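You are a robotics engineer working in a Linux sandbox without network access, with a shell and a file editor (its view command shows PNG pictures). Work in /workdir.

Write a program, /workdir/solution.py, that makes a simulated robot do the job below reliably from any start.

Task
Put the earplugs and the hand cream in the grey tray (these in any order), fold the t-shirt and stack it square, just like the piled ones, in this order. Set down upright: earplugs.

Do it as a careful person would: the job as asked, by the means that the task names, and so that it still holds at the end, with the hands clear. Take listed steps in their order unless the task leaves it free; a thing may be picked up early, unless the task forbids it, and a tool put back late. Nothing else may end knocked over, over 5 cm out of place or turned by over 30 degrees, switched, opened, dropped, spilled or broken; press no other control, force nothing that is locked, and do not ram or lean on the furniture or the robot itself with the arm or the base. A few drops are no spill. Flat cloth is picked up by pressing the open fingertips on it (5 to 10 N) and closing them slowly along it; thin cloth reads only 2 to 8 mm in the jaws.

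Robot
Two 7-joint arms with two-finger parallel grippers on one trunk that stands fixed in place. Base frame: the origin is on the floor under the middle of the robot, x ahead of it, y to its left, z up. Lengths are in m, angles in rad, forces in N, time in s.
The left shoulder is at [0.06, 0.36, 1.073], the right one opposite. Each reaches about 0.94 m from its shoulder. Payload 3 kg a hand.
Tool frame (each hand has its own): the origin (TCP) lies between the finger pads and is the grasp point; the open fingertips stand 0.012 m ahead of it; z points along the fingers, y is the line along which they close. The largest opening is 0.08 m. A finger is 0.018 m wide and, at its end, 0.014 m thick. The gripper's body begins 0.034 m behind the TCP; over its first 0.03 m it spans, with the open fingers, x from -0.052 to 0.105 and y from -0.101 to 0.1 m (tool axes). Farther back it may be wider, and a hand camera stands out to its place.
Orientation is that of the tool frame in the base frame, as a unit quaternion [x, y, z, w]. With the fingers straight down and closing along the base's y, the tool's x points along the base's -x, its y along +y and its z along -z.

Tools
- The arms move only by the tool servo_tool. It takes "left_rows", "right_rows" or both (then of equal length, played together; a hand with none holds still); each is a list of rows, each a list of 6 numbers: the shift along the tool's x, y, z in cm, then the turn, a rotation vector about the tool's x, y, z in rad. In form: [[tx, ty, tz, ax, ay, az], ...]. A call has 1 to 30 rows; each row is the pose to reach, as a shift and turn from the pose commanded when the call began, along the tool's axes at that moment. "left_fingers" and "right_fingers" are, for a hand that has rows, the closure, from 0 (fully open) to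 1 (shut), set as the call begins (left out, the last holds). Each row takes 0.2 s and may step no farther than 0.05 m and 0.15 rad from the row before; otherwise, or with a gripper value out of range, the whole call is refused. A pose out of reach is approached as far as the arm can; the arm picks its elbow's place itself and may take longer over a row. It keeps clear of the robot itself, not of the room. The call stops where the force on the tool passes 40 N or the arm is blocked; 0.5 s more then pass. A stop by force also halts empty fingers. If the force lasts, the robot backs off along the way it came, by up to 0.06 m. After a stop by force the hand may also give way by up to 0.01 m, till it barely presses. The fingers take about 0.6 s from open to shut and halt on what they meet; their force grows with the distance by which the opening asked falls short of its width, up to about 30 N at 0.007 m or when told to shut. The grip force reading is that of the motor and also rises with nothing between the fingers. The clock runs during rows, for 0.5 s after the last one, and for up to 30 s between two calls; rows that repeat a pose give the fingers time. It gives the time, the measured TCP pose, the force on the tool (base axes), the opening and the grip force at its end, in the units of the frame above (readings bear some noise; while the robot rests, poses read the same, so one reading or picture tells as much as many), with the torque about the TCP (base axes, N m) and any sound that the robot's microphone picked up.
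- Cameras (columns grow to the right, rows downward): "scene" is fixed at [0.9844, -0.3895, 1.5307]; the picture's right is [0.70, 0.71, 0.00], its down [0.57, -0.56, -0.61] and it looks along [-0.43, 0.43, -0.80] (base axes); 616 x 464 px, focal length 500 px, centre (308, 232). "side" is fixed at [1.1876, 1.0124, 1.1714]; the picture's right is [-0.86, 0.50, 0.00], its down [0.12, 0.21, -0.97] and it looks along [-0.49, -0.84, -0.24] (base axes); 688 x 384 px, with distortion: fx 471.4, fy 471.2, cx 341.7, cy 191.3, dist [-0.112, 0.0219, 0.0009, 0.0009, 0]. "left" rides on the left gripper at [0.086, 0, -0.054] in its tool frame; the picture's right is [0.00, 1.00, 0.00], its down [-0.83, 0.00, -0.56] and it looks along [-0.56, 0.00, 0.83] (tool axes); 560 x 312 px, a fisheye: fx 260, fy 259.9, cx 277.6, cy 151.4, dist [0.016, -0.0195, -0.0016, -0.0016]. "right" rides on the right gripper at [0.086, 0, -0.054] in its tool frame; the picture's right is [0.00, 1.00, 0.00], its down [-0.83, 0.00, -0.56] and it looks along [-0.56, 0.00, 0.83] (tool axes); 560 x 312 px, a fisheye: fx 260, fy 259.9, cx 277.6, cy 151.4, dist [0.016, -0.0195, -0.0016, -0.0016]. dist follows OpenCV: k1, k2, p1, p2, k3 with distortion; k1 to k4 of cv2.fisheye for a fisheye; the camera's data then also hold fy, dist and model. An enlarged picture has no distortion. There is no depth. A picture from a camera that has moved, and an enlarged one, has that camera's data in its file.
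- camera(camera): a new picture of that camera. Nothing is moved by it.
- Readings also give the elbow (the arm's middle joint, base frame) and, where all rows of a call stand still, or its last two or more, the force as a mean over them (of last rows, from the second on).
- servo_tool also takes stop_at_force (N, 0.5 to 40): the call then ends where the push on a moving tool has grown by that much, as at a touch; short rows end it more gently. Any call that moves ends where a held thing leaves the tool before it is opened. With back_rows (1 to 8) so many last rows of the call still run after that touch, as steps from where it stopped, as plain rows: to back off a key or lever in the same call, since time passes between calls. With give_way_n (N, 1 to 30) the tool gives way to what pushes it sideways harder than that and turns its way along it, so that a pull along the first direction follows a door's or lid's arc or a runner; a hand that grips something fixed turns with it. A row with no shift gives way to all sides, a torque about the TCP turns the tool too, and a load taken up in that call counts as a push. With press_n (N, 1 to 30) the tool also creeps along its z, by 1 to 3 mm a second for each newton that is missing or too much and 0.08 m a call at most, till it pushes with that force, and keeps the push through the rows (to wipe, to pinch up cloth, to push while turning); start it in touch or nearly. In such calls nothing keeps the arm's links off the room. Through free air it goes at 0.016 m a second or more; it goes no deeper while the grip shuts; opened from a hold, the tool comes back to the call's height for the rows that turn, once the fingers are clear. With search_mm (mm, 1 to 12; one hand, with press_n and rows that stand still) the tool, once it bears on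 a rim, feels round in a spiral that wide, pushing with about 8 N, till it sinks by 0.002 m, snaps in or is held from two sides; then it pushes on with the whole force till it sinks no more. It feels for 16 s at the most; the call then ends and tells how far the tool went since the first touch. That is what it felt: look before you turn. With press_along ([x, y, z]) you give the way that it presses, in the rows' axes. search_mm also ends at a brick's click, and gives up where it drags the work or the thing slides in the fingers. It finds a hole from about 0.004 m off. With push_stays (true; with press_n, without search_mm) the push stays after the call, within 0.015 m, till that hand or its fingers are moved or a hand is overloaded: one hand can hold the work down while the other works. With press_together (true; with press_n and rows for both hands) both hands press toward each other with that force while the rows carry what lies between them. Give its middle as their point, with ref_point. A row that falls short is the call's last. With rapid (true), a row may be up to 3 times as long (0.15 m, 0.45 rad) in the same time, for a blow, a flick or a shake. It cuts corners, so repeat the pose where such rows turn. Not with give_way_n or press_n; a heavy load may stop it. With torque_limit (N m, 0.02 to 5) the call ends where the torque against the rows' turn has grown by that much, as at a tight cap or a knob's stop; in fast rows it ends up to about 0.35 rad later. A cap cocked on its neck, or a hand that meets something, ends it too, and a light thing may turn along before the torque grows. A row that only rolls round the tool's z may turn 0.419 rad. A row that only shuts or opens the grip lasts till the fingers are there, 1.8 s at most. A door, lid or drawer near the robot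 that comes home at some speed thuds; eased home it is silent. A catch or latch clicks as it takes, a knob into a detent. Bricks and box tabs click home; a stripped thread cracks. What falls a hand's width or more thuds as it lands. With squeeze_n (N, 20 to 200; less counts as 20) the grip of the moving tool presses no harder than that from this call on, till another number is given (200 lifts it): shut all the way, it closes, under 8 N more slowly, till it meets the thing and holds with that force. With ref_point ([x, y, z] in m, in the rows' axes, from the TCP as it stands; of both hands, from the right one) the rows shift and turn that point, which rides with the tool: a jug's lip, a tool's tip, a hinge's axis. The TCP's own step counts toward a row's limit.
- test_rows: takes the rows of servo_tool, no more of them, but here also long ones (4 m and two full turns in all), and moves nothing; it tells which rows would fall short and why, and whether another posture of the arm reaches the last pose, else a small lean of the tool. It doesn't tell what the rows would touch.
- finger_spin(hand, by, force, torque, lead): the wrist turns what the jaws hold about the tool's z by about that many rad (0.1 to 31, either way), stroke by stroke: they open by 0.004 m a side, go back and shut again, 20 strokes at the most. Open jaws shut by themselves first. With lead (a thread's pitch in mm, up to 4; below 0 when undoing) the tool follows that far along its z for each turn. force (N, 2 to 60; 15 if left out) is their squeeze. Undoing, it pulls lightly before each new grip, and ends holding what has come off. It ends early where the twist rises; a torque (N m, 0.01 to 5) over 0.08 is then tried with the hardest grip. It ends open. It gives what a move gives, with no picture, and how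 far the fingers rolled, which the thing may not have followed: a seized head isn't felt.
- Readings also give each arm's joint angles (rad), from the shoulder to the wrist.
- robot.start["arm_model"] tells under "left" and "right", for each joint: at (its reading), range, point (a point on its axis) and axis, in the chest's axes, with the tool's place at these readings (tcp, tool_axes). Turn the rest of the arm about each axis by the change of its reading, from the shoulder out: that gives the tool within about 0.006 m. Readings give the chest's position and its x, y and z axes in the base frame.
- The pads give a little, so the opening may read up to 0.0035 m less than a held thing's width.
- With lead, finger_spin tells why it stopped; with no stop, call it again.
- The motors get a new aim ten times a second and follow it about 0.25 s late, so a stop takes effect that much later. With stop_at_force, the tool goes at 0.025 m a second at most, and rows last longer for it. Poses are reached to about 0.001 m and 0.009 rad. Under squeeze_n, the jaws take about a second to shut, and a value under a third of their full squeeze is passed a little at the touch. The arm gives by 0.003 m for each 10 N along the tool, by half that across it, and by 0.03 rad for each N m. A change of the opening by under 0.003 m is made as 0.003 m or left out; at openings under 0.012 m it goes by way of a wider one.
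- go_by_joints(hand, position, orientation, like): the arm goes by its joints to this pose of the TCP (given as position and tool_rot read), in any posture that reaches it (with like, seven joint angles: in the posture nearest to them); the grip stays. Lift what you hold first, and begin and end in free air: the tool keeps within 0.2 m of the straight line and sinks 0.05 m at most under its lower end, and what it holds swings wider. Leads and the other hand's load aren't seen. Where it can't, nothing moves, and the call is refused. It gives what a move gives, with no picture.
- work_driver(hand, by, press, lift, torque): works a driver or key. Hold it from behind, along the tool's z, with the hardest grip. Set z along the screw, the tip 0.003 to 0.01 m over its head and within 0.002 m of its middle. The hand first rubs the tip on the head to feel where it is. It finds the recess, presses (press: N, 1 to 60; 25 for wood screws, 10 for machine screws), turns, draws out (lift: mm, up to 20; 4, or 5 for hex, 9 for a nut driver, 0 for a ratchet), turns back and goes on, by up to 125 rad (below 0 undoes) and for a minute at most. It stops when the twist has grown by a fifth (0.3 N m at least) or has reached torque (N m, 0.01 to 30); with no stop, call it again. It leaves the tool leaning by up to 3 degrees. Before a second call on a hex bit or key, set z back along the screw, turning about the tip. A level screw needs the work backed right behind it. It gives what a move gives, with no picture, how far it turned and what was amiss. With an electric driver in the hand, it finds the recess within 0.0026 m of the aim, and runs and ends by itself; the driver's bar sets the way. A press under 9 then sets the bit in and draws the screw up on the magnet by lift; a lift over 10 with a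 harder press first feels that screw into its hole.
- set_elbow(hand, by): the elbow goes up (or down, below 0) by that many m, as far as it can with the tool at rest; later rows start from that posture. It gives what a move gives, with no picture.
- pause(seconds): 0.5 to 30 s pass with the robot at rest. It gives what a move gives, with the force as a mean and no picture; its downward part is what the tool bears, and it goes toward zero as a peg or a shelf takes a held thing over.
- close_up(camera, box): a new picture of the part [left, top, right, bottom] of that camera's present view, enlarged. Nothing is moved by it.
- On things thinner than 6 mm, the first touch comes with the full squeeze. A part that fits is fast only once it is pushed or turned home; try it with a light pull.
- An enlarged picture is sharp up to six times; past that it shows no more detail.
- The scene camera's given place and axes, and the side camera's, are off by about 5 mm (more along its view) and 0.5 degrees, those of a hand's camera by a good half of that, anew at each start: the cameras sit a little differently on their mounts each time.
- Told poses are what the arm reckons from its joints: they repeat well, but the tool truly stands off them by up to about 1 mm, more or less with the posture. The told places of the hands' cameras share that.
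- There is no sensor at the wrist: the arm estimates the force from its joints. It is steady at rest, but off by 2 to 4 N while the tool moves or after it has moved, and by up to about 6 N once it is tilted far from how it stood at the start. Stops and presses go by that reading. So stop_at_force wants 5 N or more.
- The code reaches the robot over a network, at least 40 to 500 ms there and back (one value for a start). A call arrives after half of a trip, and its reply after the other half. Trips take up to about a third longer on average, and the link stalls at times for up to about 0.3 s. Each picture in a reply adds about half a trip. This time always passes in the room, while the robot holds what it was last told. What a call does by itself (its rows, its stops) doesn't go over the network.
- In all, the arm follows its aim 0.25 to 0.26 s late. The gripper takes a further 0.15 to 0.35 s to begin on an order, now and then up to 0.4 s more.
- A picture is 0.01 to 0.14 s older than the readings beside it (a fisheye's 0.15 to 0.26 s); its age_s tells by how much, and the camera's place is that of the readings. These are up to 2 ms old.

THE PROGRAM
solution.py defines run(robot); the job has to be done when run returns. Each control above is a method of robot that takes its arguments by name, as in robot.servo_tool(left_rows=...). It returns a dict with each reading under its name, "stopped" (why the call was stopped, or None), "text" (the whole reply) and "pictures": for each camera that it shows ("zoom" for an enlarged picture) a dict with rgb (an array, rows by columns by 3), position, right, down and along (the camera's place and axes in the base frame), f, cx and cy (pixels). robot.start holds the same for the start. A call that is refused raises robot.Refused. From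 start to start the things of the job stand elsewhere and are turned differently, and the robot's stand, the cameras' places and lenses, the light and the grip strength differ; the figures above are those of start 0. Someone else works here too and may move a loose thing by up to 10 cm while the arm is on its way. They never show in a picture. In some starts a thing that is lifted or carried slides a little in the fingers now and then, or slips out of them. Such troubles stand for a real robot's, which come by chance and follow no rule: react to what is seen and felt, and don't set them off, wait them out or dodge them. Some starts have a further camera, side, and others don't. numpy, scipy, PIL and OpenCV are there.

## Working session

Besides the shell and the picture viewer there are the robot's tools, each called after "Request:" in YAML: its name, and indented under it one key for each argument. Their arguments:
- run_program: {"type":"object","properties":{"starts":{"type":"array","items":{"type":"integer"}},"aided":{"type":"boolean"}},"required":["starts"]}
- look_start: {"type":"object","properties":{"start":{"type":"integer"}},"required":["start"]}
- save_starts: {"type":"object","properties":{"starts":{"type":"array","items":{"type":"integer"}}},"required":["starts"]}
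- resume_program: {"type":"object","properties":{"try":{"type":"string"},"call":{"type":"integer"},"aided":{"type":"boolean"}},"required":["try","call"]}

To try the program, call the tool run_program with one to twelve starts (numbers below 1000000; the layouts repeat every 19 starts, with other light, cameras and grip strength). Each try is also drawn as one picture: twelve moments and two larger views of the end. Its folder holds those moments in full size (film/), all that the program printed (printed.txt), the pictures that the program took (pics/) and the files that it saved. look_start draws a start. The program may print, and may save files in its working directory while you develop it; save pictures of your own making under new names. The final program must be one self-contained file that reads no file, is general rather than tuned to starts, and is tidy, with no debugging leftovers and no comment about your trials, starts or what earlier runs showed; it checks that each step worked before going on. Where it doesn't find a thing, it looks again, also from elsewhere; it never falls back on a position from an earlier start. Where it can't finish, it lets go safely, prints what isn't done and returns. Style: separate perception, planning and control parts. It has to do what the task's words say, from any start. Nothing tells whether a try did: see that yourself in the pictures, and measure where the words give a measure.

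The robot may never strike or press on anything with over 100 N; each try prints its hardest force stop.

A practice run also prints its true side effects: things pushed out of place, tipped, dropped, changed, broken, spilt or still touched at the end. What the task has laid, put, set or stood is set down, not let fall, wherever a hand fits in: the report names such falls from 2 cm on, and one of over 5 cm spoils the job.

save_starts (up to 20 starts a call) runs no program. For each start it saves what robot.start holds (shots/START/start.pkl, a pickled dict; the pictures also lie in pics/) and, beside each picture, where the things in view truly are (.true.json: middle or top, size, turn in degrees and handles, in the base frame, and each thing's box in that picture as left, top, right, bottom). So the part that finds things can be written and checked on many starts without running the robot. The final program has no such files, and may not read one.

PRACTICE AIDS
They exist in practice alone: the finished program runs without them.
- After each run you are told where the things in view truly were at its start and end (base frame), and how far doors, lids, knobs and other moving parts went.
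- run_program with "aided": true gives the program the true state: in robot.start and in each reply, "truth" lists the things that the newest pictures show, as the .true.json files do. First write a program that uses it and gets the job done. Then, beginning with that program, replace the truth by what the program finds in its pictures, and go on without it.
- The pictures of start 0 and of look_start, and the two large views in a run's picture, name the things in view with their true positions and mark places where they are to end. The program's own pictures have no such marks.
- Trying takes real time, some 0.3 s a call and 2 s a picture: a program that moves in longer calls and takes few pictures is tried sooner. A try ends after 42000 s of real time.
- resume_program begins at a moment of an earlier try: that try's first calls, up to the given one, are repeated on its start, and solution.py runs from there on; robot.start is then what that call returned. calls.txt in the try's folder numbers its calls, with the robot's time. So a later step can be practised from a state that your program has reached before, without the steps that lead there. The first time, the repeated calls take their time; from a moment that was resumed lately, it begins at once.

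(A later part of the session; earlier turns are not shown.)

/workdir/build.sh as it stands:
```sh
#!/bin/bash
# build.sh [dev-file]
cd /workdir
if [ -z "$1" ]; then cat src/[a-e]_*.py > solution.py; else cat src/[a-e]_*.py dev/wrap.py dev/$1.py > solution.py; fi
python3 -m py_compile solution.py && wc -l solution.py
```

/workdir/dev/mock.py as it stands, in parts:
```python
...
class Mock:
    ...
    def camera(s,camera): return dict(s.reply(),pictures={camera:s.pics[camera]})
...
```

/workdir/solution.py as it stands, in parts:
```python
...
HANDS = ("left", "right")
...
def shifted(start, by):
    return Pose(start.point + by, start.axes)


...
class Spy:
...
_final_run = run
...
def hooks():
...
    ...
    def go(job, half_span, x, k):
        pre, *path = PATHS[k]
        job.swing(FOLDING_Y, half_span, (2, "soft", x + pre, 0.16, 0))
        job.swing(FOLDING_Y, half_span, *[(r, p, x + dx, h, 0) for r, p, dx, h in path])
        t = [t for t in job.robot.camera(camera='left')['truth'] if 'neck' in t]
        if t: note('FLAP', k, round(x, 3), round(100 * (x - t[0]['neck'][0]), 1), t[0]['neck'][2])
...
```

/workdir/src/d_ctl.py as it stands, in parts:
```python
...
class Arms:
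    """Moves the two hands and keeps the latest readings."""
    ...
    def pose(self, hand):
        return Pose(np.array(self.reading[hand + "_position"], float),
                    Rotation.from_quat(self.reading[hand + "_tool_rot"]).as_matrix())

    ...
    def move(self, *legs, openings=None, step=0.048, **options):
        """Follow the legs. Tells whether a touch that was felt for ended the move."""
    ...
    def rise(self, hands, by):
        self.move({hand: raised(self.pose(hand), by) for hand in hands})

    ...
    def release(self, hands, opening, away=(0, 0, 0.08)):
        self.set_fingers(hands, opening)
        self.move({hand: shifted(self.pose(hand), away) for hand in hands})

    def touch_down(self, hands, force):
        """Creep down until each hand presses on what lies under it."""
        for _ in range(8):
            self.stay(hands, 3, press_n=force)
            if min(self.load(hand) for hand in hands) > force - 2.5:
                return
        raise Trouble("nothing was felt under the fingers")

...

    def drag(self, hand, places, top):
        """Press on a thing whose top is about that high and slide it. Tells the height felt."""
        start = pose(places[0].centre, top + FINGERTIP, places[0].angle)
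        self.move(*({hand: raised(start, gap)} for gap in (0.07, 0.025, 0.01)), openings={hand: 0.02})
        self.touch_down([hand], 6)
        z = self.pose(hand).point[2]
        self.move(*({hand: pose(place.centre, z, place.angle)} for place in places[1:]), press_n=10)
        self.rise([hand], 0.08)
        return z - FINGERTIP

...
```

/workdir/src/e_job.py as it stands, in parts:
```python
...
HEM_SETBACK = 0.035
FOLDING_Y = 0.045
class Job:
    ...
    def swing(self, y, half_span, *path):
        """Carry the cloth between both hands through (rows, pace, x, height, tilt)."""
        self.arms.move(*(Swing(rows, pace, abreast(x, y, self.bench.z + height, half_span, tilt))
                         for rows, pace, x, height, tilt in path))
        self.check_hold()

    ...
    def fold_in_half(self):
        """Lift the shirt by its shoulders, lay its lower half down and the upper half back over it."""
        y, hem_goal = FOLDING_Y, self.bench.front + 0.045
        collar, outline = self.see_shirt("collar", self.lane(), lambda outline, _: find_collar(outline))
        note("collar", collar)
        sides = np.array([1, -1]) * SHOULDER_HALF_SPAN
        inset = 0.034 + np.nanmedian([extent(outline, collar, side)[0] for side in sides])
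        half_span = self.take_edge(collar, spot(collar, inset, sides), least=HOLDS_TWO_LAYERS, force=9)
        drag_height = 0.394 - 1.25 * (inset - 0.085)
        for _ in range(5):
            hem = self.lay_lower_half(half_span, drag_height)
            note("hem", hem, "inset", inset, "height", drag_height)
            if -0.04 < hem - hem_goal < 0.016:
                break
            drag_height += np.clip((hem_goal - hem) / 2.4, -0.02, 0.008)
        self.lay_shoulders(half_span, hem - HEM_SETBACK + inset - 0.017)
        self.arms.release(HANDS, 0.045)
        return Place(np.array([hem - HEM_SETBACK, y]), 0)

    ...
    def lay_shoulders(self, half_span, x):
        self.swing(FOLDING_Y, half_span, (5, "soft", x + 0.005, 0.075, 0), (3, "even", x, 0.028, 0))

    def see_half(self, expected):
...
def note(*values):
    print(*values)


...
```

```bash
cd /workdir && cat src/b_see.py
```

```text
# ---------------------------------------------------------------------------------- perception

class Picture:
    """A hand camera's picture, as maps that are positive where a colour shows."""

    def __init__(self, data, opening, z, mount_shift=(0, 0, 0)):
        self.data = data
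        self.axes = np.array([data["right"], data["down"], data["along"]], float)
        self.eye = data["position"] + np.asarray(mount_shift) @ self.axes
        rgb = data["rgb"].astype(np.float32) + 3
        self.maps = {"seen": self._clear_view(opening).astype(np.float32), "rgb": rgb}
        table = self.sample("rgb", lifted(Grid((0.56, 1.1), (-0.9, 0.5), 0.01).points, z)).reshape(-1, 3)
        table = table[np.isfinite(table[:, 0])]
        if len(table) < 20:
            table = rgb.reshape(-1, 3)
        white = np.median(table[table.sum(1) >= np.percentile(table.sum(1), 70)], 0)
        red, green, blue = np.moveaxis(rgb / white, -1, 0)
        self.maps["blue"] = np.minimum(blue - 1.45 * red, blue - 1.1 * green)
        self.maps["orange"] = np.minimum.reduce([red - 1.12 * green, red - 1.22 * blue, 3 * green - red])
        self.maps["green"] = np.minimum(green - 1.35 * red, green - 1.2 * blue)
        self.maps["light"] = (red + green + blue) / 3

    def _clear_view(self, opening):
        """The pixels that lie inside the lens circle and are not hidden by the fingers."""
        data = self.data
        rows, columns = np.indices(data["rgb"].shape[:2])
        u, v = (columns - data["cx"]) / data["f"], (rows - data["cy"]) / data["f"]
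        between_fingers = (abs(u) < 4 * opening - 0.06) & (v < 0.48)
        return (np.hypot(u, v) < 1.04) & ((v < 0.2) | between_fingers) & (rows > 0)

    def pixels(self, points):
        data = self.data
        x, y, z = np.moveaxis((points - self.eye) @ self.axes.T, -1, 0)
        radius = np.hypot(x, y) + 1e-9
        angle = np.minimum(np.arctan2(radius, z), 1.3)
        scale = angle * np.polyval([*data["dist"][::-1], 1], angle ** 2) / radius
        return data["cx"] + data["f"] * x * scale, data["cy"] + data["fy"] * y * scale

    def sample(self, name, points):
        """A map's values at a two-dimensional array of points; nan where they are out of view."""
        u, v = (c.astype(np.float32) for c in self.pixels(points))
        values = cv2.remap(self.maps[name].astype(np.float32), u, v, cv2.INTER_LINEAR)
        values[cv2.remap(self.maps["seen"], u, v, cv2.INTER_LINEAR) < 0.99] = np.nan
        return values

    def shadow(self, points, z):
        """Where points appear on the level plane at height z."""
        offset = points - self.eye
        return (self.eye + offset * (z - self.eye[2]) / offset[..., 2:])[..., :2]


class Grid:
    """A raster over a part of the table, with x along its rows and y down its columns."""

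    def __init__(self, xs, ys, cell):
        self.origin, self.cell = np.array([xs[0], ys[0]]), cell
        self.points = np.stack(np.meshgrid(np.arange(*xs, cell), np.arange(*ys, cell)), -1)
        self.x, self.y = self.points[..., 0], self.points[..., 1]

    @classmethod
    def around(cls, centre, reach, cell):
        return cls((centre[0] - reach, centre[0] + reach), (centre[1] - reach, centre[1] + reach), cell)

    def view(self, pictures, name, z):
        """A map seen from above; the nearest camera counts most."""
        total, weights = 0, 1e-12
        for picture in pictures:
            values = picture.sample(name, lifted(self.points, z))
            weight = np.isfinite(values) * np.exp(-distance(self.points, picture.eye[:2]) / 0.06)
            total, weights = total + weight * np.nan_to_num(values), weights + weight
        return np.where(weights > 1e-11, total / weights, np.nan)

    def hull(self, points):
        """The mask of the points' convex hull."""
        corners = cv2.convexHull(np.round((points - self.origin) / self.cell * 16).astype(np.int32))
        return cv2.fillConvexPoly(np.zeros(self.x.shape, np.uint8), corners, 1, shift=4) > 0

    def _disc(self, size):
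        return cv2.getStructuringElement(cv2.MORPH_ELLIPSE, (int(size / self.cell) | 1,) * 2)

    def opened(self, mask, size):
        return cv2.morphologyEx(mask.astype(np.uint8), cv2.MORPH_OPEN, self._disc(size)) > 0

    def grown(self, mask, by):
        return cv2.dilate(mask.astype(np.uint8), self._disc(2 * by)) > 0

    def outlines(self, mask, least_area):
        """The anticlockwise outlines of a mask's patches, largest first."""
        found = cv2.findContours(mask.astype(np.uint8), cv2.RETR_EXTERNAL, cv2.CHAIN_APPROX_NONE)[0]
        found = [self.origin + self.cell * contour[::-1, 0] for contour in found]
        return sorted((line for line in found if area(line) > least_area), key=area, reverse=True)


def area(outline):
    return cross(outline, np.roll(outline, -1, 0)).sum() / 2


def bounding_box(outline):
    centre, (length, width), angle = cv2.minAreaRect(outline.astype(np.float32))
    if width > length:
        length, width, angle = width, length, angle + 90
    return Box(Place(np.array(centre), wrap(angle, 180)), length, width)


def climb(score, start, steps, rounds=5):
    """The parameters near start with the best score, by a search with halving steps."""
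    best, top = np.array(start, float), score(start)
    moves = np.vstack([np.diag(steps), -np.diag(steps)])
    for _ in range(rounds):
        for _ in range(20):
            scores = [score(best + move) for move in moves]
            if max(scores) <= top:
                break
            best, top = best + moves[np.argmax(scores)], max(scores)
        moves = moves / 2
    return best


def find_mount_shift(picture, tool):
    """How far the camera sits from its told place, in its own axes, going by the open pads."""
    pads = tool.point + np.array([[0.0007, side * FULL_OPENING / 2, 0.0176] for side in (-1, 1)]) @ tool.axes.T
    value = picture.data["rgb"].max(2).astype(np.float32)
    value /= np.percentile(value[100:200], 90)
    seen = []
    for side, u, v in zip((-1, 1), *picture.pixels(pads)):
        left, top = int(u) - 55 + 12 * side, int(v) - 25
        window = cv2.resize(value[top:top + 80, left:left + 110], None, fx=4, fy=4)
        dark = cv2.morphologyEx((window < 0.33).astype(np.uint8), cv2.MORPH_OPEN, np.ones((25, 25), np.uint8))
        count, labels, stats, _ = cv2.connectedComponentsWithStats(dark)
        if count < 2:
            return None
        pad = labels == 1 + np.argmax(stats[1:, cv2.CC_STAT_AREA])
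        inner = np.flatnonzero(pad.any(0))[0 if side > 0 else -1]
        tip = np.median(pad.take(inner + side * np.arange(50, 90, 4), 1, mode="clip").argmax(0))
        seen.append([left + inner / 4, top + tip / 4])

    def misfit(shift):
        return np.transpose(picture.pixels(pads - shift @ picture.axes)).ravel() - np.ravel(seen)

    fit = least_squares(misfit, np.zeros(3), x_scale=0.001)
    return fit.x if abs(fit.fun).max() < 1.5 and np.linalg.norm(fit.x) < 0.015 else None


def find_bench(pictures, z):
    """The table's front and left edges: long straight steps from its bright top to the floor."""
    grid = Grid((0.4, 0.85), (-0.3, 0.9), 0.002)
    light = grid.view(pictures, "light", z)
    rise = np.nan_to_num(light[:, 4:] - light[:, :-4]).clip(-0.15, 0.15).mean(0)
    front = grid.x[0, 2 + middle_of_peak(rise)]
    fall = np.nan_to_num(light[:-4] - light[4:]).clip(-0.15, 0.15)[:, grid.x[0] > front].mean(1)
    left = grid.y[2 + middle_of_peak(fall), 0]
    return Bench(z, front, left) if min(rise.max(), fall.max()) > 0.04 else None


def middle_of_peak(values):
    return np.argmax(np.convolve(values, [1, 2, 3, 2, 1], "same"))


def bench_grid(bench, cell):
    return Grid((bench.front + 0.004, 1.1), (-1.05, bench.left - 0.004), cell)


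def find_bare_spot(pictures, bench):
    """The bare spot near the left arm that lies farthest from every thing on the table."""
    grid = bench_grid(bench, 0.005)
    taken = grid.opened(~(grid.view(pictures, "light", bench.z) > 0.8), 0.015)
    room = cv2.distanceTransform((~taken).astype(np.uint8), cv2.DIST_L2, 3) * grid.cell
    handy = (grid.x > bench.front + 0.03) & (grid.y < bench.left - 0.03)
    handy &= distance(grid.points, SHOULDER["left"][:2]) < 0.76
    return grid.points.reshape(-1, 2)[np.argmax(room * handy)]


def jar_skin(jar):
    """Points on the coloured parts of a jar, from its middle, and their normals scaled by area."""
    cell = 0.002
    around = unit(np.arange(0, 360, np.degrees(cell / jar.radius)))
    heights = np.concatenate([np.arange(low + cell / 2, high, cell) for low, high in jar.bands])
    lid = Grid.around((0, 0), jar.radius, cell).points.reshape(-1, 2)
    lid = lid[distance(lid, 0) < jar.radius]
    points = np.vstack([lifted(lid, jar.height), *(lifted(jar.radius * around, height) for height in heights)])
    normals = np.vstack([lifted(0 * lid, 1), *[lifted(around, 0)] * len(heights)])
    return points - [0, 0, jar.height / 2], normals * cell ** 2


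def find_jar(picture, bench, jar):
    """How a jar lies, or None: it is tipped by 0, 90 or 180 degrees, its lid toward the angle."""
    grid, middle = bench_grid(bench, 0.002), bench.z + jar.height / 2
    behind = picture.shadow(lifted(grid.points, middle), bench.z)
    on_bench = (behind[..., 0] > bench.front) & (behind[..., 1] < bench.left - 0.01)
    mask = grid.grown(grid.opened((grid.view([picture], jar.colour, middle) > 0.01) & on_bench, 0.004), 0.006)
    boxes = [bounding_box(patch) for patch in grid.outlines(mask, jar.radius ** 2)]
    boxes = [box for box in boxes if box.width > 0.018 and box.length < 0.16]
    points, normals = jar_skin(jar)

    def agreement(tip, x, y, angle=0):
        """How much of the jar's colour would show where it is seen, and how much in all."""
        turn = Rotation.from_euler("yz", (tip, angle), degrees=True).as_matrix()
        skin = points @ turn.T + (x, y, bench.z + jar.radius if tip == 90 else middle)
        sight = picture.eye - skin
        shown = ((normals @ turn.T * sight).sum(1) / distance(sight, 0) ** 3).clip(0)
        return shown @ np.nan_to_num(picture.sample(jar.colour, skin[None])[0] / 0.12).clip(-1, 1), shown.sum()

    def fit(tip, *start):
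        return tip, *climb(lambda place: agreement(tip, *place)[0], start, [0.006, 0.006, 12][:len(start)], 4)

    for centre in (box.place.centre for box in boxes[:2]):
        best = fit(0, *centre)
        if jar.must_stand and np.divide(*agreement(*best)) < 0.75:
            fits = [best, *(fit(90, *centre, angle) for angle in range(0, 360, 45)),
                    *(fit(180, *centre + 0.01 * unit(angle)) for angle in range(0, 360, 90))]
            best = max(fits, key=lambda lie: agreement(*lie)[0])
        note("jar", jar.name, np.array(best), np.divide(*agreement(*best)))
        if np.divide(*agreement(*best)) > 0.25:
            return Lie(np.array(best[1:3]), wrap(best[3]) if best[0] == 90 else 0, best[0])
    return None


def fit_box(picture, guess, kind, foot, top, resize=False):
    """Fit a box that stands between two heights to its outline; also gives the share that fits."""
    (centre, angle), length, width = guess
    for reach in kind.reaches:
        offsets = np.arange(-reach, reach, 0.001)
        slopes, misses, in_view = [], [], 0
        for side, (depth, span) in enumerate([(length, width), (width, length)] * 2):
            edge = Place(centre + unit(angle + 90 * side) * depth / 2, angle + 90 * side)
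            stations = np.linspace(-0.42, 0.42, 19)
            stations = span * stations[abs(stations) >= kind.notch * (side == 0)]
            faces_camera = local(edge, picture.eye[:2])[0] > 0
            points = lifted(spot(edge, offsets[None], stations[:, None]), foot if faces_camera else top)
            for station, profile in zip(stations, picture.sample(kind.map, points)):
                in_view += np.isfinite(profile[abs(offsets) < 0.006]).all()
                ends = kind.find_ends(profile)
                if len(ends):
                    slopes.append([*unit(edge.angle), -station, resize * (1 - side % 2) / 2, resize * (side % 2) / 2])
                    misses.append(min(offsets[ends] + 0.0005, key=abs))
        if len(misses) < 18:
            return guess, 0
        slopes, misses, weights = np.array(slopes), np.array(misses), np.ones(len(misses))
        for _ in range(15):
            change = np.linalg.solve(slopes.T * weights @ slopes + 1e-6 * np.eye(5), slopes.T * weights @ misses)
            weights = 1 / (1 + ((slopes @ change - misses) / kind.tolerance) ** 2)
        centre, angle = centre + change[:2], angle + np.degrees(change[2])
        length, width = length + change[3], width + change[4]
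    return Box(Place(centre, angle), length, width), (weights > 0.3).sum() / max(in_view, 32)


def best_fit(picture, guesses, kind, foot, top):
    """The best of the fits from several guesses, or None if none is good."""
    best, best_share = None, 0.55
    for guess in guesses:
        box, share = fit_box(picture, guess, kind, foot, top)
        if share > best_share:
            best, best_share = box, share
        if share > 0.8:
            break
    return best


def variations(box, shift):
    centre, angle = box.place
    changes = [(0, 0), (0, 20), (0, -20)] + [(shift * unit(way), 0) for way in (0, 90, 180, 270)]
    return [box._replace(place=Place(centre + move, angle + turn)) for move, turn in changes]


def cloth_ends(blue):
    """Where cloth gives way to something else along a profile."""
    return [i for i in np.flatnonzero((blue[:-1] > 0) & (blue[1:] <= 0))
            if (blue[max(i - 8, 0):i] > 0).all() and not (blue[i + 1:i + 8] > 0).any()]


def wall_ends(light):
    """Where a dark wall gives way to the table along a profile."""
    step = np.nan_to_num((light[5:] - light[:-5]) * (light[:-5] < 0.8 * light[5:]) * (light[5:] > 0.55))
    return [np.argmax(step) + 2] if step.max() > 0.1 else []


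PILE_OUTLINE = Outline("blue", cloth_ends, reaches=(0.07, 0.045, 0.03, 0.02), tolerance=0.004, notch=0.28)
TRAY_OUTLINE = Outline("light", wall_ends, reaches=(0.035, 0.02, 0.01), tolerance=0.002, notch=0)


def find_tray(picture, bench):
    """The tray's place, or None."""
    grid = bench_grid(bench, 0.002)
    coloured = np.any([grid.view([picture], name, bench.z) > 0 for name in ("blue", "orange", "green")], 0)
    dark = (grid.view([picture], "light", bench.z) < 0.58) & ~grid.grown(grid.opened(coloured, 0.006), 0.01)
    guesses = [guess for patch in grid.outlines(grid.grown(dark, 0.006), 0.004)[:3]
               for guess in variations(Box(bounding_box(patch).place, TRAY_LENGTH, TRAY_WIDTH), 0.03)]
    tray = best_fit(picture, guesses, TRAY_OUTLINE, bench.z, bench.z + TRAY_HEIGHT)
    return tray and tray.place._replace(angle=wrap(tray.place.angle, 180))


def cloth_outlines(pictures, bench, height, grid=None, pile=None):
    """The outlines of the blue cloth, seen at a height above the table, without the pile."""
    grid = grid or Grid((bench.front - 0.05, 1.15), (-1.05, 0.6), 0.002)
    mask = grid.view(pictures, "blue", bench.z + height) > 0
    if pile:
        top = lifted(rectangle(pile.place, pile.length + 0.04, pile.width + 0.02), bench.z + ROUGH_PILE_HEIGHT)
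        seen = [picture.shadow(top, bench.z + height) for picture in pictures[-1:]]
        mask &= ~grid.hull(np.vstack([top[:, :2], *seen]))
    return grid.outlines(grid.opened(mask, 2.5 * grid.cell), 0.01)


def follow_pile(picture, bench, guess, height=ROUGH_PILE_HEIGHT):
    """A pile of known size near where it is expected, or None."""
    return best_fit(picture, variations(guess, 0.07), PILE_OUTLINE, bench.z + 0.008, bench.z + height)


def find_pile(picture, bench):
    """The pile: the patch of cloth that fills a rectangle. Its angle points to the collar."""
    for outline in cloth_outlines([picture], bench, ROUGH_PILE_HEIGHT):
        place, length, width = bounding_box(outline)
        if area(outline) > 0.85 * length * width and 0.2 < width and length < 0.45:
            along, across = local(place, outline)
            middle = along[abs(across) < 0.02]
            if middle.max() + middle.min() > 0:
                place = place._replace(angle=wrap(place.angle + 180))
            pile, share = fit_box(picture, Box(place, length, width), PILE_OUTLINE,
                                  bench.z + 0.008, bench.z + ROUGH_PILE_HEIGHT, resize=True)
            if share > 0.6:
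                return pile
    return None


def evenly(outline, spacing=0.002):
    """An outline, lightly smoothed, with evenly spaced points."""
    smooth = np.mean([np.roll(outline, shift, 0) for shift in range(-2, 3)], 0)
    closed = np.vstack([smooth, smooth[:1]])
    way = np.r_[0, np.cumsum(distance(closed[1:], closed[:-1]))]
    stations = np.arange(0, way[-1], spacing)
    return np.stack([np.interp(stations, way, closed[:, axis]) for axis in (0, 1)], -1)


def corners(line, scale, least_turn):
    """The convex corners of an evenly spaced outline, judged over legs of the given length."""
    leg = max(2, round(scale / distance(line[0], line[1])))
    before, after = line - np.roll(line, leg, 0), np.roll(line, -leg, 0) - line
    turn = wrap(heading(after) - heading(before))
    peak = np.max([np.roll(turn, shift) for shift in range(-leg, leg + 1)], 0)
    return [Corner(line[i], turn[i], heading(before[i]) + turn[i] / 2 + 90, i)
            for i in np.flatnonzero((turn >= peak) & (turn > least_turn))]


def corner_pairs(line, found, shortest, longest):
    """Pairs of corners on the side facing the robot, with the outline's depth between them."""
    for left in found:
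        for right in found:
            span = right.point - left.point
            if shortest < np.linalg.norm(span) < longest and abs(wrap(heading(span) + 90)) < 30:
                place = Place((left.point + right.point) / 2, wrap(heading(span) + 90))
                between = np.roll(line, -left.index, 0)[:(right.index - left.index) % len(line)]
                yield place, np.linalg.norm(span), local(place, between)[0]


def find_cuffs(outline):
    """The two cuffs of the dropped shirt: the corner nearest to the robot and the one beside it."""
    line = evenly(outline, 0.001)
    blunt = corners(line, 0.03, 55)
    if not blunt:
        return None
    first = min(blunt, key=lambda corner: corner.point[0])
    beside = [corner for corner in corners(line, 0.009, 30) if 0.07 < distance(corner.point, first.point) < 0.16]
    if not beside:
        return None
    return sorted([first, max(beside, key=lambda corner: corner.turn)], key=lambda corner: -corner.point[1])


def find_hem(outline):
    """The straight edge that faces the robot: the place of its middle and its length."""
    line = evenly(outline)
    edges = [(place, length) for place, length, depth in corner_pairs(line, corners(line, 0.04, 50), 0.38, 0.56)
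             if abs(depth).max() < 0.025]
    return min(edges, key=lambda edge: edge[0].centre[0], default=None)


def find_collar(outline):
    """The place midway between the collar's two tips, with the angle that points down the shirt."""
    line = evenly(outline)
    necks = [place for place, _, depth in corner_pairs(line, corners(line, 0.02, 25), 0.12, 0.19)
             if 0.007 < depth.max() < 0.06 and depth.min() > -0.006]
    return min(necks, key=lambda place: place.centre[0], default=None)


def extent(outline, place, across, band=0.006):
    """How far along a place the outline begins and ends at a distance to its left."""
    along, side = local(place, outline)
    along = along[abs(side - across) < band]
    return (along.min(), along.max()) if len(along) else (np.nan, np.nan)


def find_laid_hem(pictures, bench, y):
    """How far ahead the hem lies while the hands hold the rest of the shirt above it."""
    grid = Grid((bench.front - 0.04, 0.7), (y - 0.2, y + 0.2), 0.002)
    blue = grid.view(pictures, "blue", bench.z + 0.004)
    ends = [np.flatnonzero((row[:-1] <= 0) & (row[1:] > 0)) for row in blue]
    ends = [grid.x[0, found[-1]] for found in ends if len(found)]
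    hem = np.median(ends) if len(ends) > 20 else bench.front
    return hem if hem > bench.front + 0.004 else bench.front - 0.02


def find_print(pictures, outline, z):
    """The place of the white lettering on the shirt's chest, or None."""
    grid = Grid.around(outline.mean(0), 0.25, 0.002)
    inside = ~grid.grown(~grid.hull(outline), 0.035)
    white = grid.opened(grid.view(pictures, "light", z) > 0.75, 0.004) & inside
    patches = grid.outlines(grid.grown(white, 0.01), 0.004)
    if not patches:
        return None
    place = bounding_box(patches[0]).place
    return place._replace(angle=wrap(place.angle + 90, 180))
```

```bash
cd /workdir && grep -h "STATE survey" runs/048_start8[4-7]/log.txt | grep -oE "'pile': Box.*width=\([0-9.]+" ; C=4 python3 dev/pv.py 048 84,87 "see_pile<fetch,0.779" 0,-1; cat dev/r_full.py; sed -n 70,120p dev/wrap.py; cat dev/r_x.py
```

```text
'pile': Box(place=Place(centre=np.array([ 0.79268628, -0.68637581]), angle=(2.130577745444122)), length=(0.3291026250101744), width=(0.26847989481847023
'pile': Box(place=Place(centre=np.array([ 0.79804243, -0.71775166]), angle=(2.678621585379955)), length=(0.32878617005335015), width=(0.26806045674670603
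'pile': Box(place=Place(centre=np.array([ 0.78003116, -0.71034662]), angle=(-8.225379592105886)), length=(0.33021072605103563), width=(0.26921258199124365
'pile': Box(place=Place(centre=np.array([ 0.81245771, -0.64794304]), angle=(-4.219812382275498)), length=(0.32831155705952575), width=(0.2686921550306317
def dev(robot):
    hooks()
    _final_run(Spy(robot))
        LOG(_tb.format_exc())
        _print(_tb.format_exc().strip().split("\n")[-1])


def after(name, extra=None):
    inner = getattr(Job, name)
    def outer(job, *a, **k):
        out = inner(job, *a, **k)
        if extra: extra(job)
        keep(job, name, **({'OUT': out} if out is not None and name != 'see_half' else {}))
        return out
    outer.__code__ = outer.__code__.replace(co_name='run')
    setattr(Job, name, outer)


def scene(job): job.robot.camera(camera='scene')
def top(job):
    c = job.pile.place.centre
    job.look_from(0.42, right=(np.clip(c[0] - 0.1, 0.5, 0.66), max(c[1], -0.68)))
def hooks():
    for n in ('survey', 'fill_tray', 'clear_tray_away', 'spread', 'turn_over', 'fold_in_half', 'see_half', 'fetch_pile', 'return_tray', 'return_pile'): after(n)
    after('take_crease'); after('fold_onto_pile'); after('lies_square')
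import re as _re
def dev(robot):
    spy = Spy(robot); job = Job(spy); arms = job.arms; z = 0.74
    def rows(hand, poses):
        base = arms.pose(hand)
        return [[*(100 * (p.point - base.point) @ base.axes).tolist(), *Rotation.from_matrix(base.axes.T @ p.axes).as_rotvec().tolist()] for p in poses]
    job.look_from(0.36, left=(0.56, 0.215), right=(0.56, -0.125))
    for fx in (0.85, 0.875):
        far = np.array([fx, 0.165]); near = np.array([fx - 0.243, 0.19])
        def least(h, yaw, toward, t0=0): return next((t for t in range(t0, 44, 2) if stretch("left", pose(far, z + 0.016 + h, yaw, t, toward)) < FULL_STRETCH), 44)
        arms.move({"left": pose(far, z + 0.12, -180, 16, 0), "right": pose(near - [0.03, 0.16], z + 0.14, 25, 20)}, openings={h: 0.05 for h in HANDS})
        for h, yaw, toward, t0 in [(0, -180, 0, 0), (0, -205, -25, 0), (0, -205, -25, 24), (0.04, -180, 0, 0), (0.07, -180, 0, 0), (0.04, -180, -60, 30), (0.04, -180, -75, 40), (0.06, -180, -60, 30)]:
            lean = least(h, yaw, toward, t0); L = pose(far, z + 0.016 + h, yaw, lean, toward); out = []
            for ryaw, tilt in [(0, 10), (0, 20), (25, 10), (25, 20), (25, 28), (45, 10), (45, 20)]:
                R = fingertips_at(pose(near, z, ryaw, tilt), 0.004)
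                rp = [arms.pose('right'), shifted(R, (-0.03, -0.12, 0.06)), shifted(R, (-0.015, -0.06, 0.035)), shifted(R, (-0.005, -0.02, 0.025)), R] + [shifted(R, (0.01 * k, 0, 0.005 * k)) for k in range(1, 7)]
                try:
                    text = robot.test_rows(left_rows=rows('left', [raised(L, 0.02)] + [L] * (len(rp) - 1)), right_rows=rows('right', rp))['text']
                    bad = [(m[0][0], int(m[1])) for m in _re.findall(r'(left|right) hand would fall short: row (\d+)', text)]
                    out.append(f"{ryaw}/{tilt}:" + (','.join(f'{a}{b - 6}' for a, b in bad) or '6+') + ('' if 'other arm' in text or not bad else '!'))
                except Exception as e: out.append('EXC' + str(e)[:60])
            note(fx, 'left', h, yaw, toward, lean, ' '.join(out))
```

View /workdir/v/o.png

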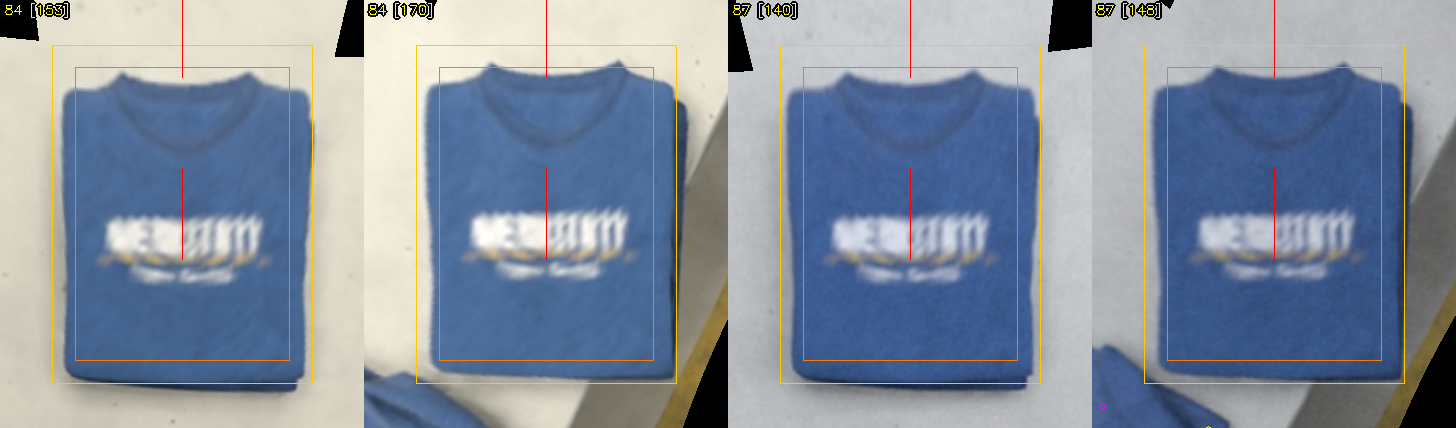

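```bash
cd /workdir && cp -r src src_v5 && python3 - <<'EOF'
import re
p='src/d_ctl.py'; s=open(p).read()
s=s.replace('''    def drag(self, hand, places, top):''','''    def unpinch(self, hands, opening, shift, force=6):
        """Set pinched cloth down and open the fingers along it, which irons out the pinched fold."""
        self.touch_down(hands, force)
        self.move({hand: shifted(self.pose(hand), shift) for hand in hands},
                  openings={hand: opening for hand in hands}, step=0.012, press_n=force)
        self.rise(hands, 0.08)

    def drag(self, hand, places, top):''')
open(p,'w').write(s)
p='src/e_job.py'; s=open(p).read()
s=s.replace('''        self.lay_shoulders(half_span, hem - HEM_SETBACK + inset - 0.017)
        self.arms.release(HANDS, 0.045)
''','''        self.lay_shoulders(half_span, hem - HEM_SETBACK + inset - 0.017)
''')
s=s.replace('''        self.swing(FOLDING_Y, half_span, (5, "soft", x + 0.005, 0.075, 0), (3, "even", x, 0.028, 0))
''','''        """Bring the shoulders down briskly, so that the collar swings out ahead of them, and let go."""
        self.swing(FOLDING_Y, half_span, (2, "soft", x + 0.085, 0.16, 0))
        self.swing(FOLDING_Y, half_span, (2, "even", x - 0.005, 0.10, 0), (1, "even", x, 0.03, 0), (2, "even", x, 0.022, 0))
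        self.arms.unpinch(HANDS, 0.05, (-0.022, 0, 0))
''')
open(p,'w').write(s)
EOF
cat > dev/r_var.py <<'EOF'
import os as _os
def dev(robot):
    s = int(_os.getcwd().split('start')[-1]); v = [(0.06, 0.013), (0.05, 0.022), (0.07, 0.032)][s % 3]
    note('variant', v)
    inner = Arms.unpinch
    def run(arms, hands, opening, shift):
        t = [t for t in arms.robot.camera(camera='left')['truth'] if 'neck' in t]
        if t: note('FLAP', round(100 * (arms.pose('left').point[0] - t[0]['neck'][0]), 1))
        inner(arms, hands, v[0], (-v[1], 0, 0))
    Arms.unpinch = run
    hooks()
    _final_run(Spy(robot))
EOF
./build.sh r_var && python3 -c "import ast;ast.parse(open('solution.py').read())"
```

```text
1422 solution.py
```

Request:
run_program:
  starts: [96,97,98,99,140,141,142,143,144,145,146,148]
  aided: true

```text
start 96: the program ran to its end; ended at 443 s after 199 calls; force stops 0; side effects: none; picture: runs/049_start96/film.png
truly, at the start (base frame, m): earplugs middle [0.695, 0.133, 0.763], turned 73.0 degrees; grey tray top [0.749, 0.291, 0.744], turned -111.0 degrees; hand cream middle [0.826, 0.143, 0.755], turned -92.0 degrees; work t-shirt middle [0.79, -0.191, 0.757], its own corners (two of the hem, then the upper outer ends) [[0.758, -0.338, 0.742], [0.78, -0.332, 0.741], [0.596, -0.131, 0.741], [0.687, -0.224, 0.746]], the middle of its top edge [0.854, 0.062, 0.746], 32% lying open; grey tray middle [0.749, 0.291, 0.752], turned -111.0 degrees
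truly, at the end (base frame, m): earplugs middle [0.782, 0.266, 0.767], turned 66.0 degrees; grey tray top [0.745, 0.284, 0.744], turned -111.0 degrees; hand cream middle [0.725, 0.289, 0.759], turned -129.0 degrees; work t-shirt middle [0.82, -0.592, 0.794], its own corners (two of the hem, then the upper outer ends) [[0.932, -0.566, 0.781], [0.964, -0.655, 0.79], [0.892, -0.579, 0.802], [0.83, -0.605, 0.78]], the middle of its top edge [0.991, -0.58, 0.781], 28% lying open; grey tray middle [0.745, 0.284, 0.752], turned -111.0 degrees; folded work t-shirt middle [0.847, -0.586, 0.769], turned -90.0 degrees

start 97: the program ran to its end; ended at 456 s after 184 calls; force stops 0; side effects: none; picture: runs/049_start97/film.png
truly, at the start (base frame, m): earplugs middle [0.732, 0.127, 0.763], turned -65.0 degrees; grey tray top [0.722, 0.231, 0.744], turned -95.0 degrees; hand cream middle [0.617, -0.009, 0.755], turned -104.0 degrees; work t-shirt middle [0.79, -0.241, 0.757], its own corners (two of the hem, then the upper outer ends) [[0.758, -0.388, 0.742], [0.78, -0.382, 0.741], [0.596, -0.181, 0.741], [0.687, -0.274, 0.746]], the middle of its top edge [0.854, 0.012, 0.746], 32% lying open; grey tray middle [0.722, 0.231, 0.752], turned -95.0 degrees
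truly, at the end (base frame, m): earplugs middle [0.762, 0.223, 0.767], turned 4.0 degrees; grey tray top [0.718, 0.228, 0.744], turned -96.0 degrees; hand cream middle [0.701, 0.228, 0.759], turned -125.0 degrees; work t-shirt middle [0.76, -0.669, 0.792], its own corners (two of the hem, then the upper outer ends) [[0.819, -0.681, 0.785], [0.912, -0.726, 0.782], [0.843, -0.639, 0.786], [0.799, -0.723, 0.78]], the middle of its top edge [0.95, -0.62, 0.781], 29% lying open; grey tray middle [0.718, 0.228, 0.752], turned -96.0 degrees; folded work t-shirt middle [0.791, -0.661, 0.769], turned -84.0 degrees; folded work t-shirt middle [0.797, -0.661, 0.749], turned -87.0 degrees
Not done: the t-shirt is on the pile, but it does not lie square.

start 98: the program ran to its end; ended at 406 s after 197 calls; force stops 0; side effects: none; picture: runs/049_start98/film.png
truly, at the start (base frame, m): earplugs middle [0.603, -0.047, 0.763], turned -114.0 degrees; grey tray top [0.799, 0.187, 0.744], turned -117.0 degrees; hand cream middle [0.71, 0.01, 0.755], turned 18.0 degrees; work t-shirt middle [0.79, -0.291, 0.757], its own corners (two of the hem, then the upper outer ends) [[0.758, -0.438, 0.742], [0.78, -0.432, 0.741], [0.596, -0.231, 0.741], [0.687, -0.324, 0.746]], the middle of its top edge [0.854, -0.038, 0.746], 32% lying open; grey tray middle [0.799, 0.187, 0.752], turned -117.0 degrees
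truly, at the end (base frame, m): earplugs middle [0.832, 0.163, 0.767], turned -112.0 degrees; grey tray top [0.795, 0.179, 0.744], turned -117.0 degrees; hand cream middle [0.779, 0.185, 0.759], turned -24.0 degrees; work t-shirt middle [0.815, -0.715, 0.792], its own corners (two of the hem, then the upper outer ends) [[0.911, -0.722, 0.781], [0.976, -0.783, 0.781], [0.897, -0.661, 0.792], [0.857, -0.742, 0.786]], the middle of its top edge [0.989, -0.688, 0.781], 28% lying open; grey tray middle [0.795, 0.179, 0.752], turned -117.0 degrees; folded work t-shirt middle [0.833, -0.707, 0.769], turned -83.0 degrees

start 99: the program ran to its end; ended at 376 s after 173 calls; force stops 0; side effects: none; picture: runs/049_start99/film.png
truly, at the start (base frame, m): earplugs middle [0.665, 0.151, 0.763], turned -108.0 degrees; grey tray top [0.677, 0.341, 0.744], turned -81.0 degrees; hand cream middle [0.786, 0.206, 0.755], turned -165.0 degrees; work t-shirt middle [0.79, -0.141, 0.757], its own corners (two of the hem, then the upper outer ends) [[0.758, -0.288, 0.742], [0.78, -0.282, 0.741], [0.596, -0.081, 0.741], [0.687, -0.174, 0.746]], the middle of its top edge [0.854, 0.112, 0.746], 32% lying open; grey tray middle [0.677, 0.341, 0.752], turned -81.0 degrees
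truly, at the end (base frame, m): earplugs middle [0.716, 0.343, 0.767], turned -115.0 degrees; grey tray top [0.671, 0.337, 0.744], turned -82.0 degrees; hand cream middle [0.651, 0.335, 0.759], turned -172.0 degrees; work t-shirt middle [0.79, -0.596, 0.792], its own corners (two of the hem, then the upper outer ends) [[0.884, -0.624, 0.781], [0.942, -0.669, 0.781], [0.877, -0.552, 0.798], [0.803, -0.656, 0.782]], the middle of its top edge [0.978, -0.566, 0.781], 28% lying open; grey tray middle [0.671, 0.337, 0.752], turned -82.0 degrees; folded work t-shirt middle [0.822, -0.588, 0.769], turned -89.0 degrees; folded work t-shirt middle [0.828, -0.597, 0.749], turned -92.0 degrees

start 140: the program ran to its end; ended at 444 s after 183 calls; force stops 0; side effects: none; picture: runs/049_start140/film.png
truly, at the start (base frame, m): earplugs middle [0.607, 0.073, 0.763], turned 159.0 degrees; grey tray top [0.708, 0.238, 0.744], turned -92.0 degrees; hand cream middle [0.619, -0.01, 0.755], turned -116.0 degrees; work t-shirt middle [0.79, -0.241, 0.757], its own corners (two of the hem, then the upper outer ends) [[0.758, -0.388, 0.742], [0.78, -0.382, 0.741], [0.596, -0.181, 0.741], [0.687, -0.274, 0.746]], the middle of its top edge [0.854, 0.012, 0.746], 32% lying open; grey tray middle [0.708, 0.238, 0.752], turned -92.0 degrees
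truly, at the end (base frame, m): earplugs middle [0.746, 0.234, 0.767], turned 157.0 degrees; grey tray top [0.706, 0.235, 0.744], turned -91.0 degrees; hand cream middle [0.684, 0.236, 0.759], turned -131.0 degrees; work t-shirt middle [0.774, -0.676, 0.792], its own corners (two of the hem, then the upper outer ends) [[0.877, -0.684, 0.781], [0.935, -0.717, 0.783], [0.847, -0.627, 0.789], [0.816, -0.73, 0.78]], the middle of its top edge [0.951, -0.618, 0.781], 28% lying open; grey tray middle [0.706, 0.235, 0.752], turned -91.0 degrees; folded work t-shirt middle [0.795, -0.664, 0.769], turned -78.0 degrees; folded work t-shirt middle [0.8, -0.662, 0.749], turned -82.0 degrees

start 141: the program ran to its end; ended at 452 s after 193 calls; force stops 0; side effects: none; picture: runs/049_start141/film.png
truly, at the start (base frame, m): earplugs middle [0.728, 0.065, 0.763], turned 14.0 degrees; grey tray top [0.764, 0.245, 0.744], turned -97.0 degrees; hand cream middle [0.634, 0.041, 0.755], turned 178.0 degrees; work t-shirt middle [0.79, -0.241, 0.757], its own corners (two of the hem, then the upper outer ends) [[0.758, -0.388, 0.742], [0.78, -0.382, 0.741], [0.596, -0.181, 0.741], [0.687, -0.274, 0.746]], the middle of its top edge [0.854, 0.012, 0.746], 32% lying open; grey tray middle [0.764, 0.245, 0.752], turned -97.0 degrees
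truly, at the end (base frame, m): earplugs middle [0.798, 0.232, 0.767], turned 51.0 degrees; grey tray top [0.758, 0.24, 0.744], turned -97.0 degrees; hand cream middle [0.738, 0.24, 0.759], turned -178.0 degrees; work t-shirt middle [0.785, -0.696, 0.792], its own corners (two of the hem, then the upper outer ends) [[0.848, -0.717, 0.784], [0.942, -0.786, 0.79], [0.861, -0.664, 0.795], [0.837, -0.74, 0.78]], the middle of its top edge [0.981, -0.686, 0.781], 30% lying open; grey tray middle [0.758, 0.24, 0.752], turned -97.0 degrees; folded work t-shirt middle [0.812, -0.688, 0.769], turned -89.0 degrees; folded work t-shirt middle [0.82, -0.694, 0.749], turned -92.0 degrees

start 142: the program ran to its end; ended at 394 s after 190 calls; force stops 0; side effects: none; picture: runs/049_start142/film.png
truly, at the start (base frame, m): earplugs middle [0.639, -0.041, 0.763], turned 42.0 degrees; grey tray top [0.81, 0.223, 0.744], turned -118.0 degrees; hand cream middle [0.771, 0.092, 0.755], turned -168.0 degrees; work t-shirt middle [0.79, -0.291, 0.757], its own corners (two of the hem, then the upper outer ends) [[0.758, -0.438, 0.742], [0.78, -0.432, 0.741], [0.596, -0.231, 0.741], [0.687, -0.324, 0.746]], the middle of its top edge [0.854, -0.038, 0.746], 32% lying open; grey tray middle [0.81, 0.223, 0.752], turned -118.0 degrees
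truly, at the end (base frame, m): earplugs middle [0.834, 0.199, 0.767], turned 43.0 degrees; grey tray top [0.8, 0.22, 0.744], turned -119.0 degrees; hand cream middle [0.783, 0.229, 0.759], turned -168.0 degrees; work t-shirt middle [0.81, -0.711, 0.791], its own corners (two of the hem, then the upper outer ends) [[0.927, -0.693, 0.781], [0.94, -0.812, 0.788], [0.892, -0.676, 0.789], [0.867, -0.733, 0.788]], the middle of its top edge [0.992, -0.706, 0.781], 31% lying open; grey tray middle [0.8, 0.22, 0.752], turned -119.0 degrees; folded work t-shirt middle [0.824, -0.697, 0.769], turned -86.0 degrees; folded work t-shirt middle [0.831, -0.702, 0.749], turned -89.0 degrees

start 143: the program ran to its end; ended at 362 s after 176 calls; force stops 0; side effects: none; picture: runs/049_start143/film.png
truly, at the start (base frame, m): earplugs middle [0.613, 0.059, 0.763], turned 1.0 degrees; grey tray top [0.754, 0.183, 0.744], turned -96.0 degrees; hand cream middle [0.765, 0.05, 0.755], turned 58.0 degrees; work t-shirt middle [0.79, -0.291, 0.757], its own corners (two of the hem, then the upper outer ends) [[0.758, -0.438, 0.742], [0.78, -0.432, 0.741], [0.596, -0.231, 0.741], [0.687, -0.324, 0.746]], the middle of its top edge [0.854, -0.038, 0.746], 32% lying open; grey tray middle [0.754, 0.183, 0.752], turned -96.0 degrees
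truly, at the end (base frame, m): earplugs middle [0.781, 0.178, 0.767], turned -4.0 degrees; grey tray top [0.745, 0.182, 0.744], turned -96.0 degrees; hand cream middle [0.718, 0.185, 0.759], turned 52.0 degrees; work t-shirt middle [0.784, -0.719, 0.792], its own corners (two of the hem, then the upper outer ends) [[0.88, -0.751, 0.781], [0.927, -0.808, 0.784], [0.878, -0.683, 0.789], [0.805, -0.778, 0.783]], the middle of its top edge [0.963, -0.711, 0.783], 27% lying open; grey tray middle [0.745, 0.182, 0.752], turned -96.0 degrees; folded work t-shirt middle [0.808, -0.716, 0.769], turned -93.0 degrees; folded work t-shirt middle [0.814, -0.729, 0.749], turned -96.0 degrees

start 144: the program ran to its end; ended at 463 s after 178 calls; force stops 0; side effects: none; picture: runs/049_start144/film.png
truly, at the start (base frame, m): earplugs middle [0.61, 0.093, 0.763], turned 175.0 degrees; grey tray top [0.767, 0.255, 0.744], turned -93.0 degrees; hand cream middle [0.782, 0.097, 0.755], turned -66.0 degrees; work t-shirt middle [0.79, -0.241, 0.757], its own corners (two of the hem, then the upper outer ends) [[0.758, -0.388, 0.742], [0.78, -0.382, 0.741], [0.596, -0.181, 0.741], [0.687, -0.274, 0.746]], the middle of its top edge [0.854, 0.012, 0.746], 32% lying open; grey tray middle [0.767, 0.255, 0.752], turned -93.0 degrees
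truly, at the end (base frame, m): earplugs middle [0.805, 0.248, 0.767], turned 171.0 degrees; grey tray top [0.767, 0.252, 0.744], turned -93.0 degrees; hand cream middle [0.745, 0.252, 0.759], turned -69.0 degrees; work t-shirt middle [0.804, -0.655, 0.792], its own corners (two of the hem, then the upper outer ends) [[0.887, -0.673, 0.786], [0.946, -0.775, 0.781], [0.883, -0.662, 0.79], [0.836, -0.712, 0.78]], the middle of its top edge [0.984, -0.663, 0.781], 28% lying open; grey tray middle [0.767, 0.252, 0.752], turned -93.0 degrees; folded work t-shirt middle [0.83, -0.653, 0.769], turned -95.0 degrees; folded work t-shirt middle [0.835, -0.667, 0.749], turned -98.0 degrees

start 145: the program ran to its end; ended at 442 s after 184 calls; force stops 0; side effects: none; picture: runs/049_start145/film.png
truly, at the start (base frame, m): earplugs middle [0.597, 0.07, 0.763], turned -34.0 degrees; grey tray top [0.658, 0.227, 0.744], turned -78.0 degrees; hand cream middle [0.678, 0.067, 0.755], turned 160.0 degrees; work t-shirt middle [0.79, -0.241, 0.757], its own corners (two of the hem, then the upper outer ends) [[0.758, -0.388, 0.742], [0.78, -0.382, 0.741], [0.596, -0.181, 0.741], [0.687, -0.274, 0.746]], the middle of its top edge [0.854, 0.012, 0.746], 32% lying open; grey tray middle [0.658, 0.227, 0.752], turned -78.0 degrees
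truly, at the end (base frame, m): earplugs middle [0.698, 0.231, 0.767], turned -38.0 degrees; grey tray top [0.656, 0.223, 0.744], turned -78.0 degrees; hand cream middle [0.638, 0.217, 0.759], turned 127.0 degrees; work t-shirt middle [0.811, -0.661, 0.792], its own corners (two of the hem, then the upper outer ends) [[0.946, -0.606, 0.781], [0.929, -0.707, 0.795], [0.895, -0.633, 0.791], [0.83, -0.697, 0.781]], the middle of its top edge [0.987, -0.657, 0.781], 29% lying open; grey tray middle [0.656, 0.223, 0.752], turned -78.0 degrees; folded work t-shirt middle [0.83, -0.649, 0.769], turned -91.0 degrees; folded work t-shirt middle [0.836, -0.659, 0.749], turned -94.0 degrees

start 146: the program ran to its end; ended at 193 s after 110 calls; force stops 0; side effects: none; picture: runs/049_start146/film.png
truly, at the start (base frame, m): earplugs middle [0.586, 0.101, 0.763], turned -82.0 degrees; grey tray top [0.814, 0.237, 0.744], turned -72.0 degrees; hand cream middle [0.797, 0.098, 0.755], turned 12.0 degrees; work t-shirt middle [0.79, -0.241, 0.757], its own corners (two of the hem, then the upper outer ends) [[0.758, -0.388, 0.742], [0.78, -0.382, 0.741], [0.596, -0.181, 0.741], [0.687, -0.274, 0.746]], the middle of its top edge [0.854, 0.012, 0.746], 32% lying open; grey tray middle [0.814, 0.237, 0.752], turned -72.0 degrees
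truly, at the end (base frame, m): earplugs middle [0.635, 0.555, 0.767], turned 84.0 degrees; grey tray top [0.695, 0.549, 0.744], turned 90.0 degrees; hand cream middle [0.666, 0.517, 0.769], turned 177.0 degrees; work t-shirt middle [0.79, -0.241, 0.757], its own corners (two of the hem, then the upper outer ends) [[0.758, -0.388, 0.742], [0.78, -0.382, 0.741], [0.596, -0.181, 0.741], [0.687, -0.274, 0.746]], the middle of its top edge [0.854, 0.012, 0.746], 32% lying open; grey tray middle [0.695, 0.549, 0.752], turned 90.0 degrees
An attempt to move the hand cream failed: a move was stopped: stopped in row 8 (left hand): the held thing left the tool; the commanded pose is now the measured one.
Stopped, since the tray or a jar was not found. Not done: fold the t-shirt and stack it; put the tray back; put the pile back.

start 148: the program ran to its end; ended at 349 s after 175 calls; force stops 0; side effects: none; picture: runs/049_start148/film.png
truly, at the start (base frame, m): earplugs middle [0.6, 0.183, 0.763], turned -35.0 degrees; grey tray top [0.792, 0.315, 0.744], turned -79.0 degrees; hand cream middle [0.726, 0.167, 0.755], turned 162.0 degrees; work t-shirt middle [0.79, -0.191, 0.757], its own corners (two of the hem, then the upper outer ends) [[0.758, -0.338, 0.742], [0.78, -0.332, 0.741], [0.596, -0.131, 0.741], [0.687, -0.224, 0.746]], the middle of its top edge [0.854, 0.062, 0.746], 32% lying open; grey tray middle [0.792, 0.315, 0.752], turned -79.0 degrees
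truly, at the end (base frame, m): earplugs middle [0.825, 0.315, 0.767], turned -39.0 degrees; grey tray top [0.786, 0.309, 0.744], turned -79.0 degrees; hand cream middle [0.767, 0.304, 0.759], turned 159.0 degrees; work t-shirt middle [0.753, -0.614, 0.792], its own corners (two of the hem, then the upper outer ends) [[0.831, -0.633, 0.788], [0.897, -0.665, 0.781], [0.829, -0.583, 0.793], [0.788, -0.673, 0.78]], the middle of its top edge [0.94, -0.579, 0.781], 28% lying open; grey tray middle [0.786, 0.309, 0.752], turned -79.0 degrees; folded work t-shirt middle [0.781, -0.603, 0.769], turned -85.0 degrees; folded work t-shirt middle [0.786, -0.605, 0.749], turned -88.0 degrees
```

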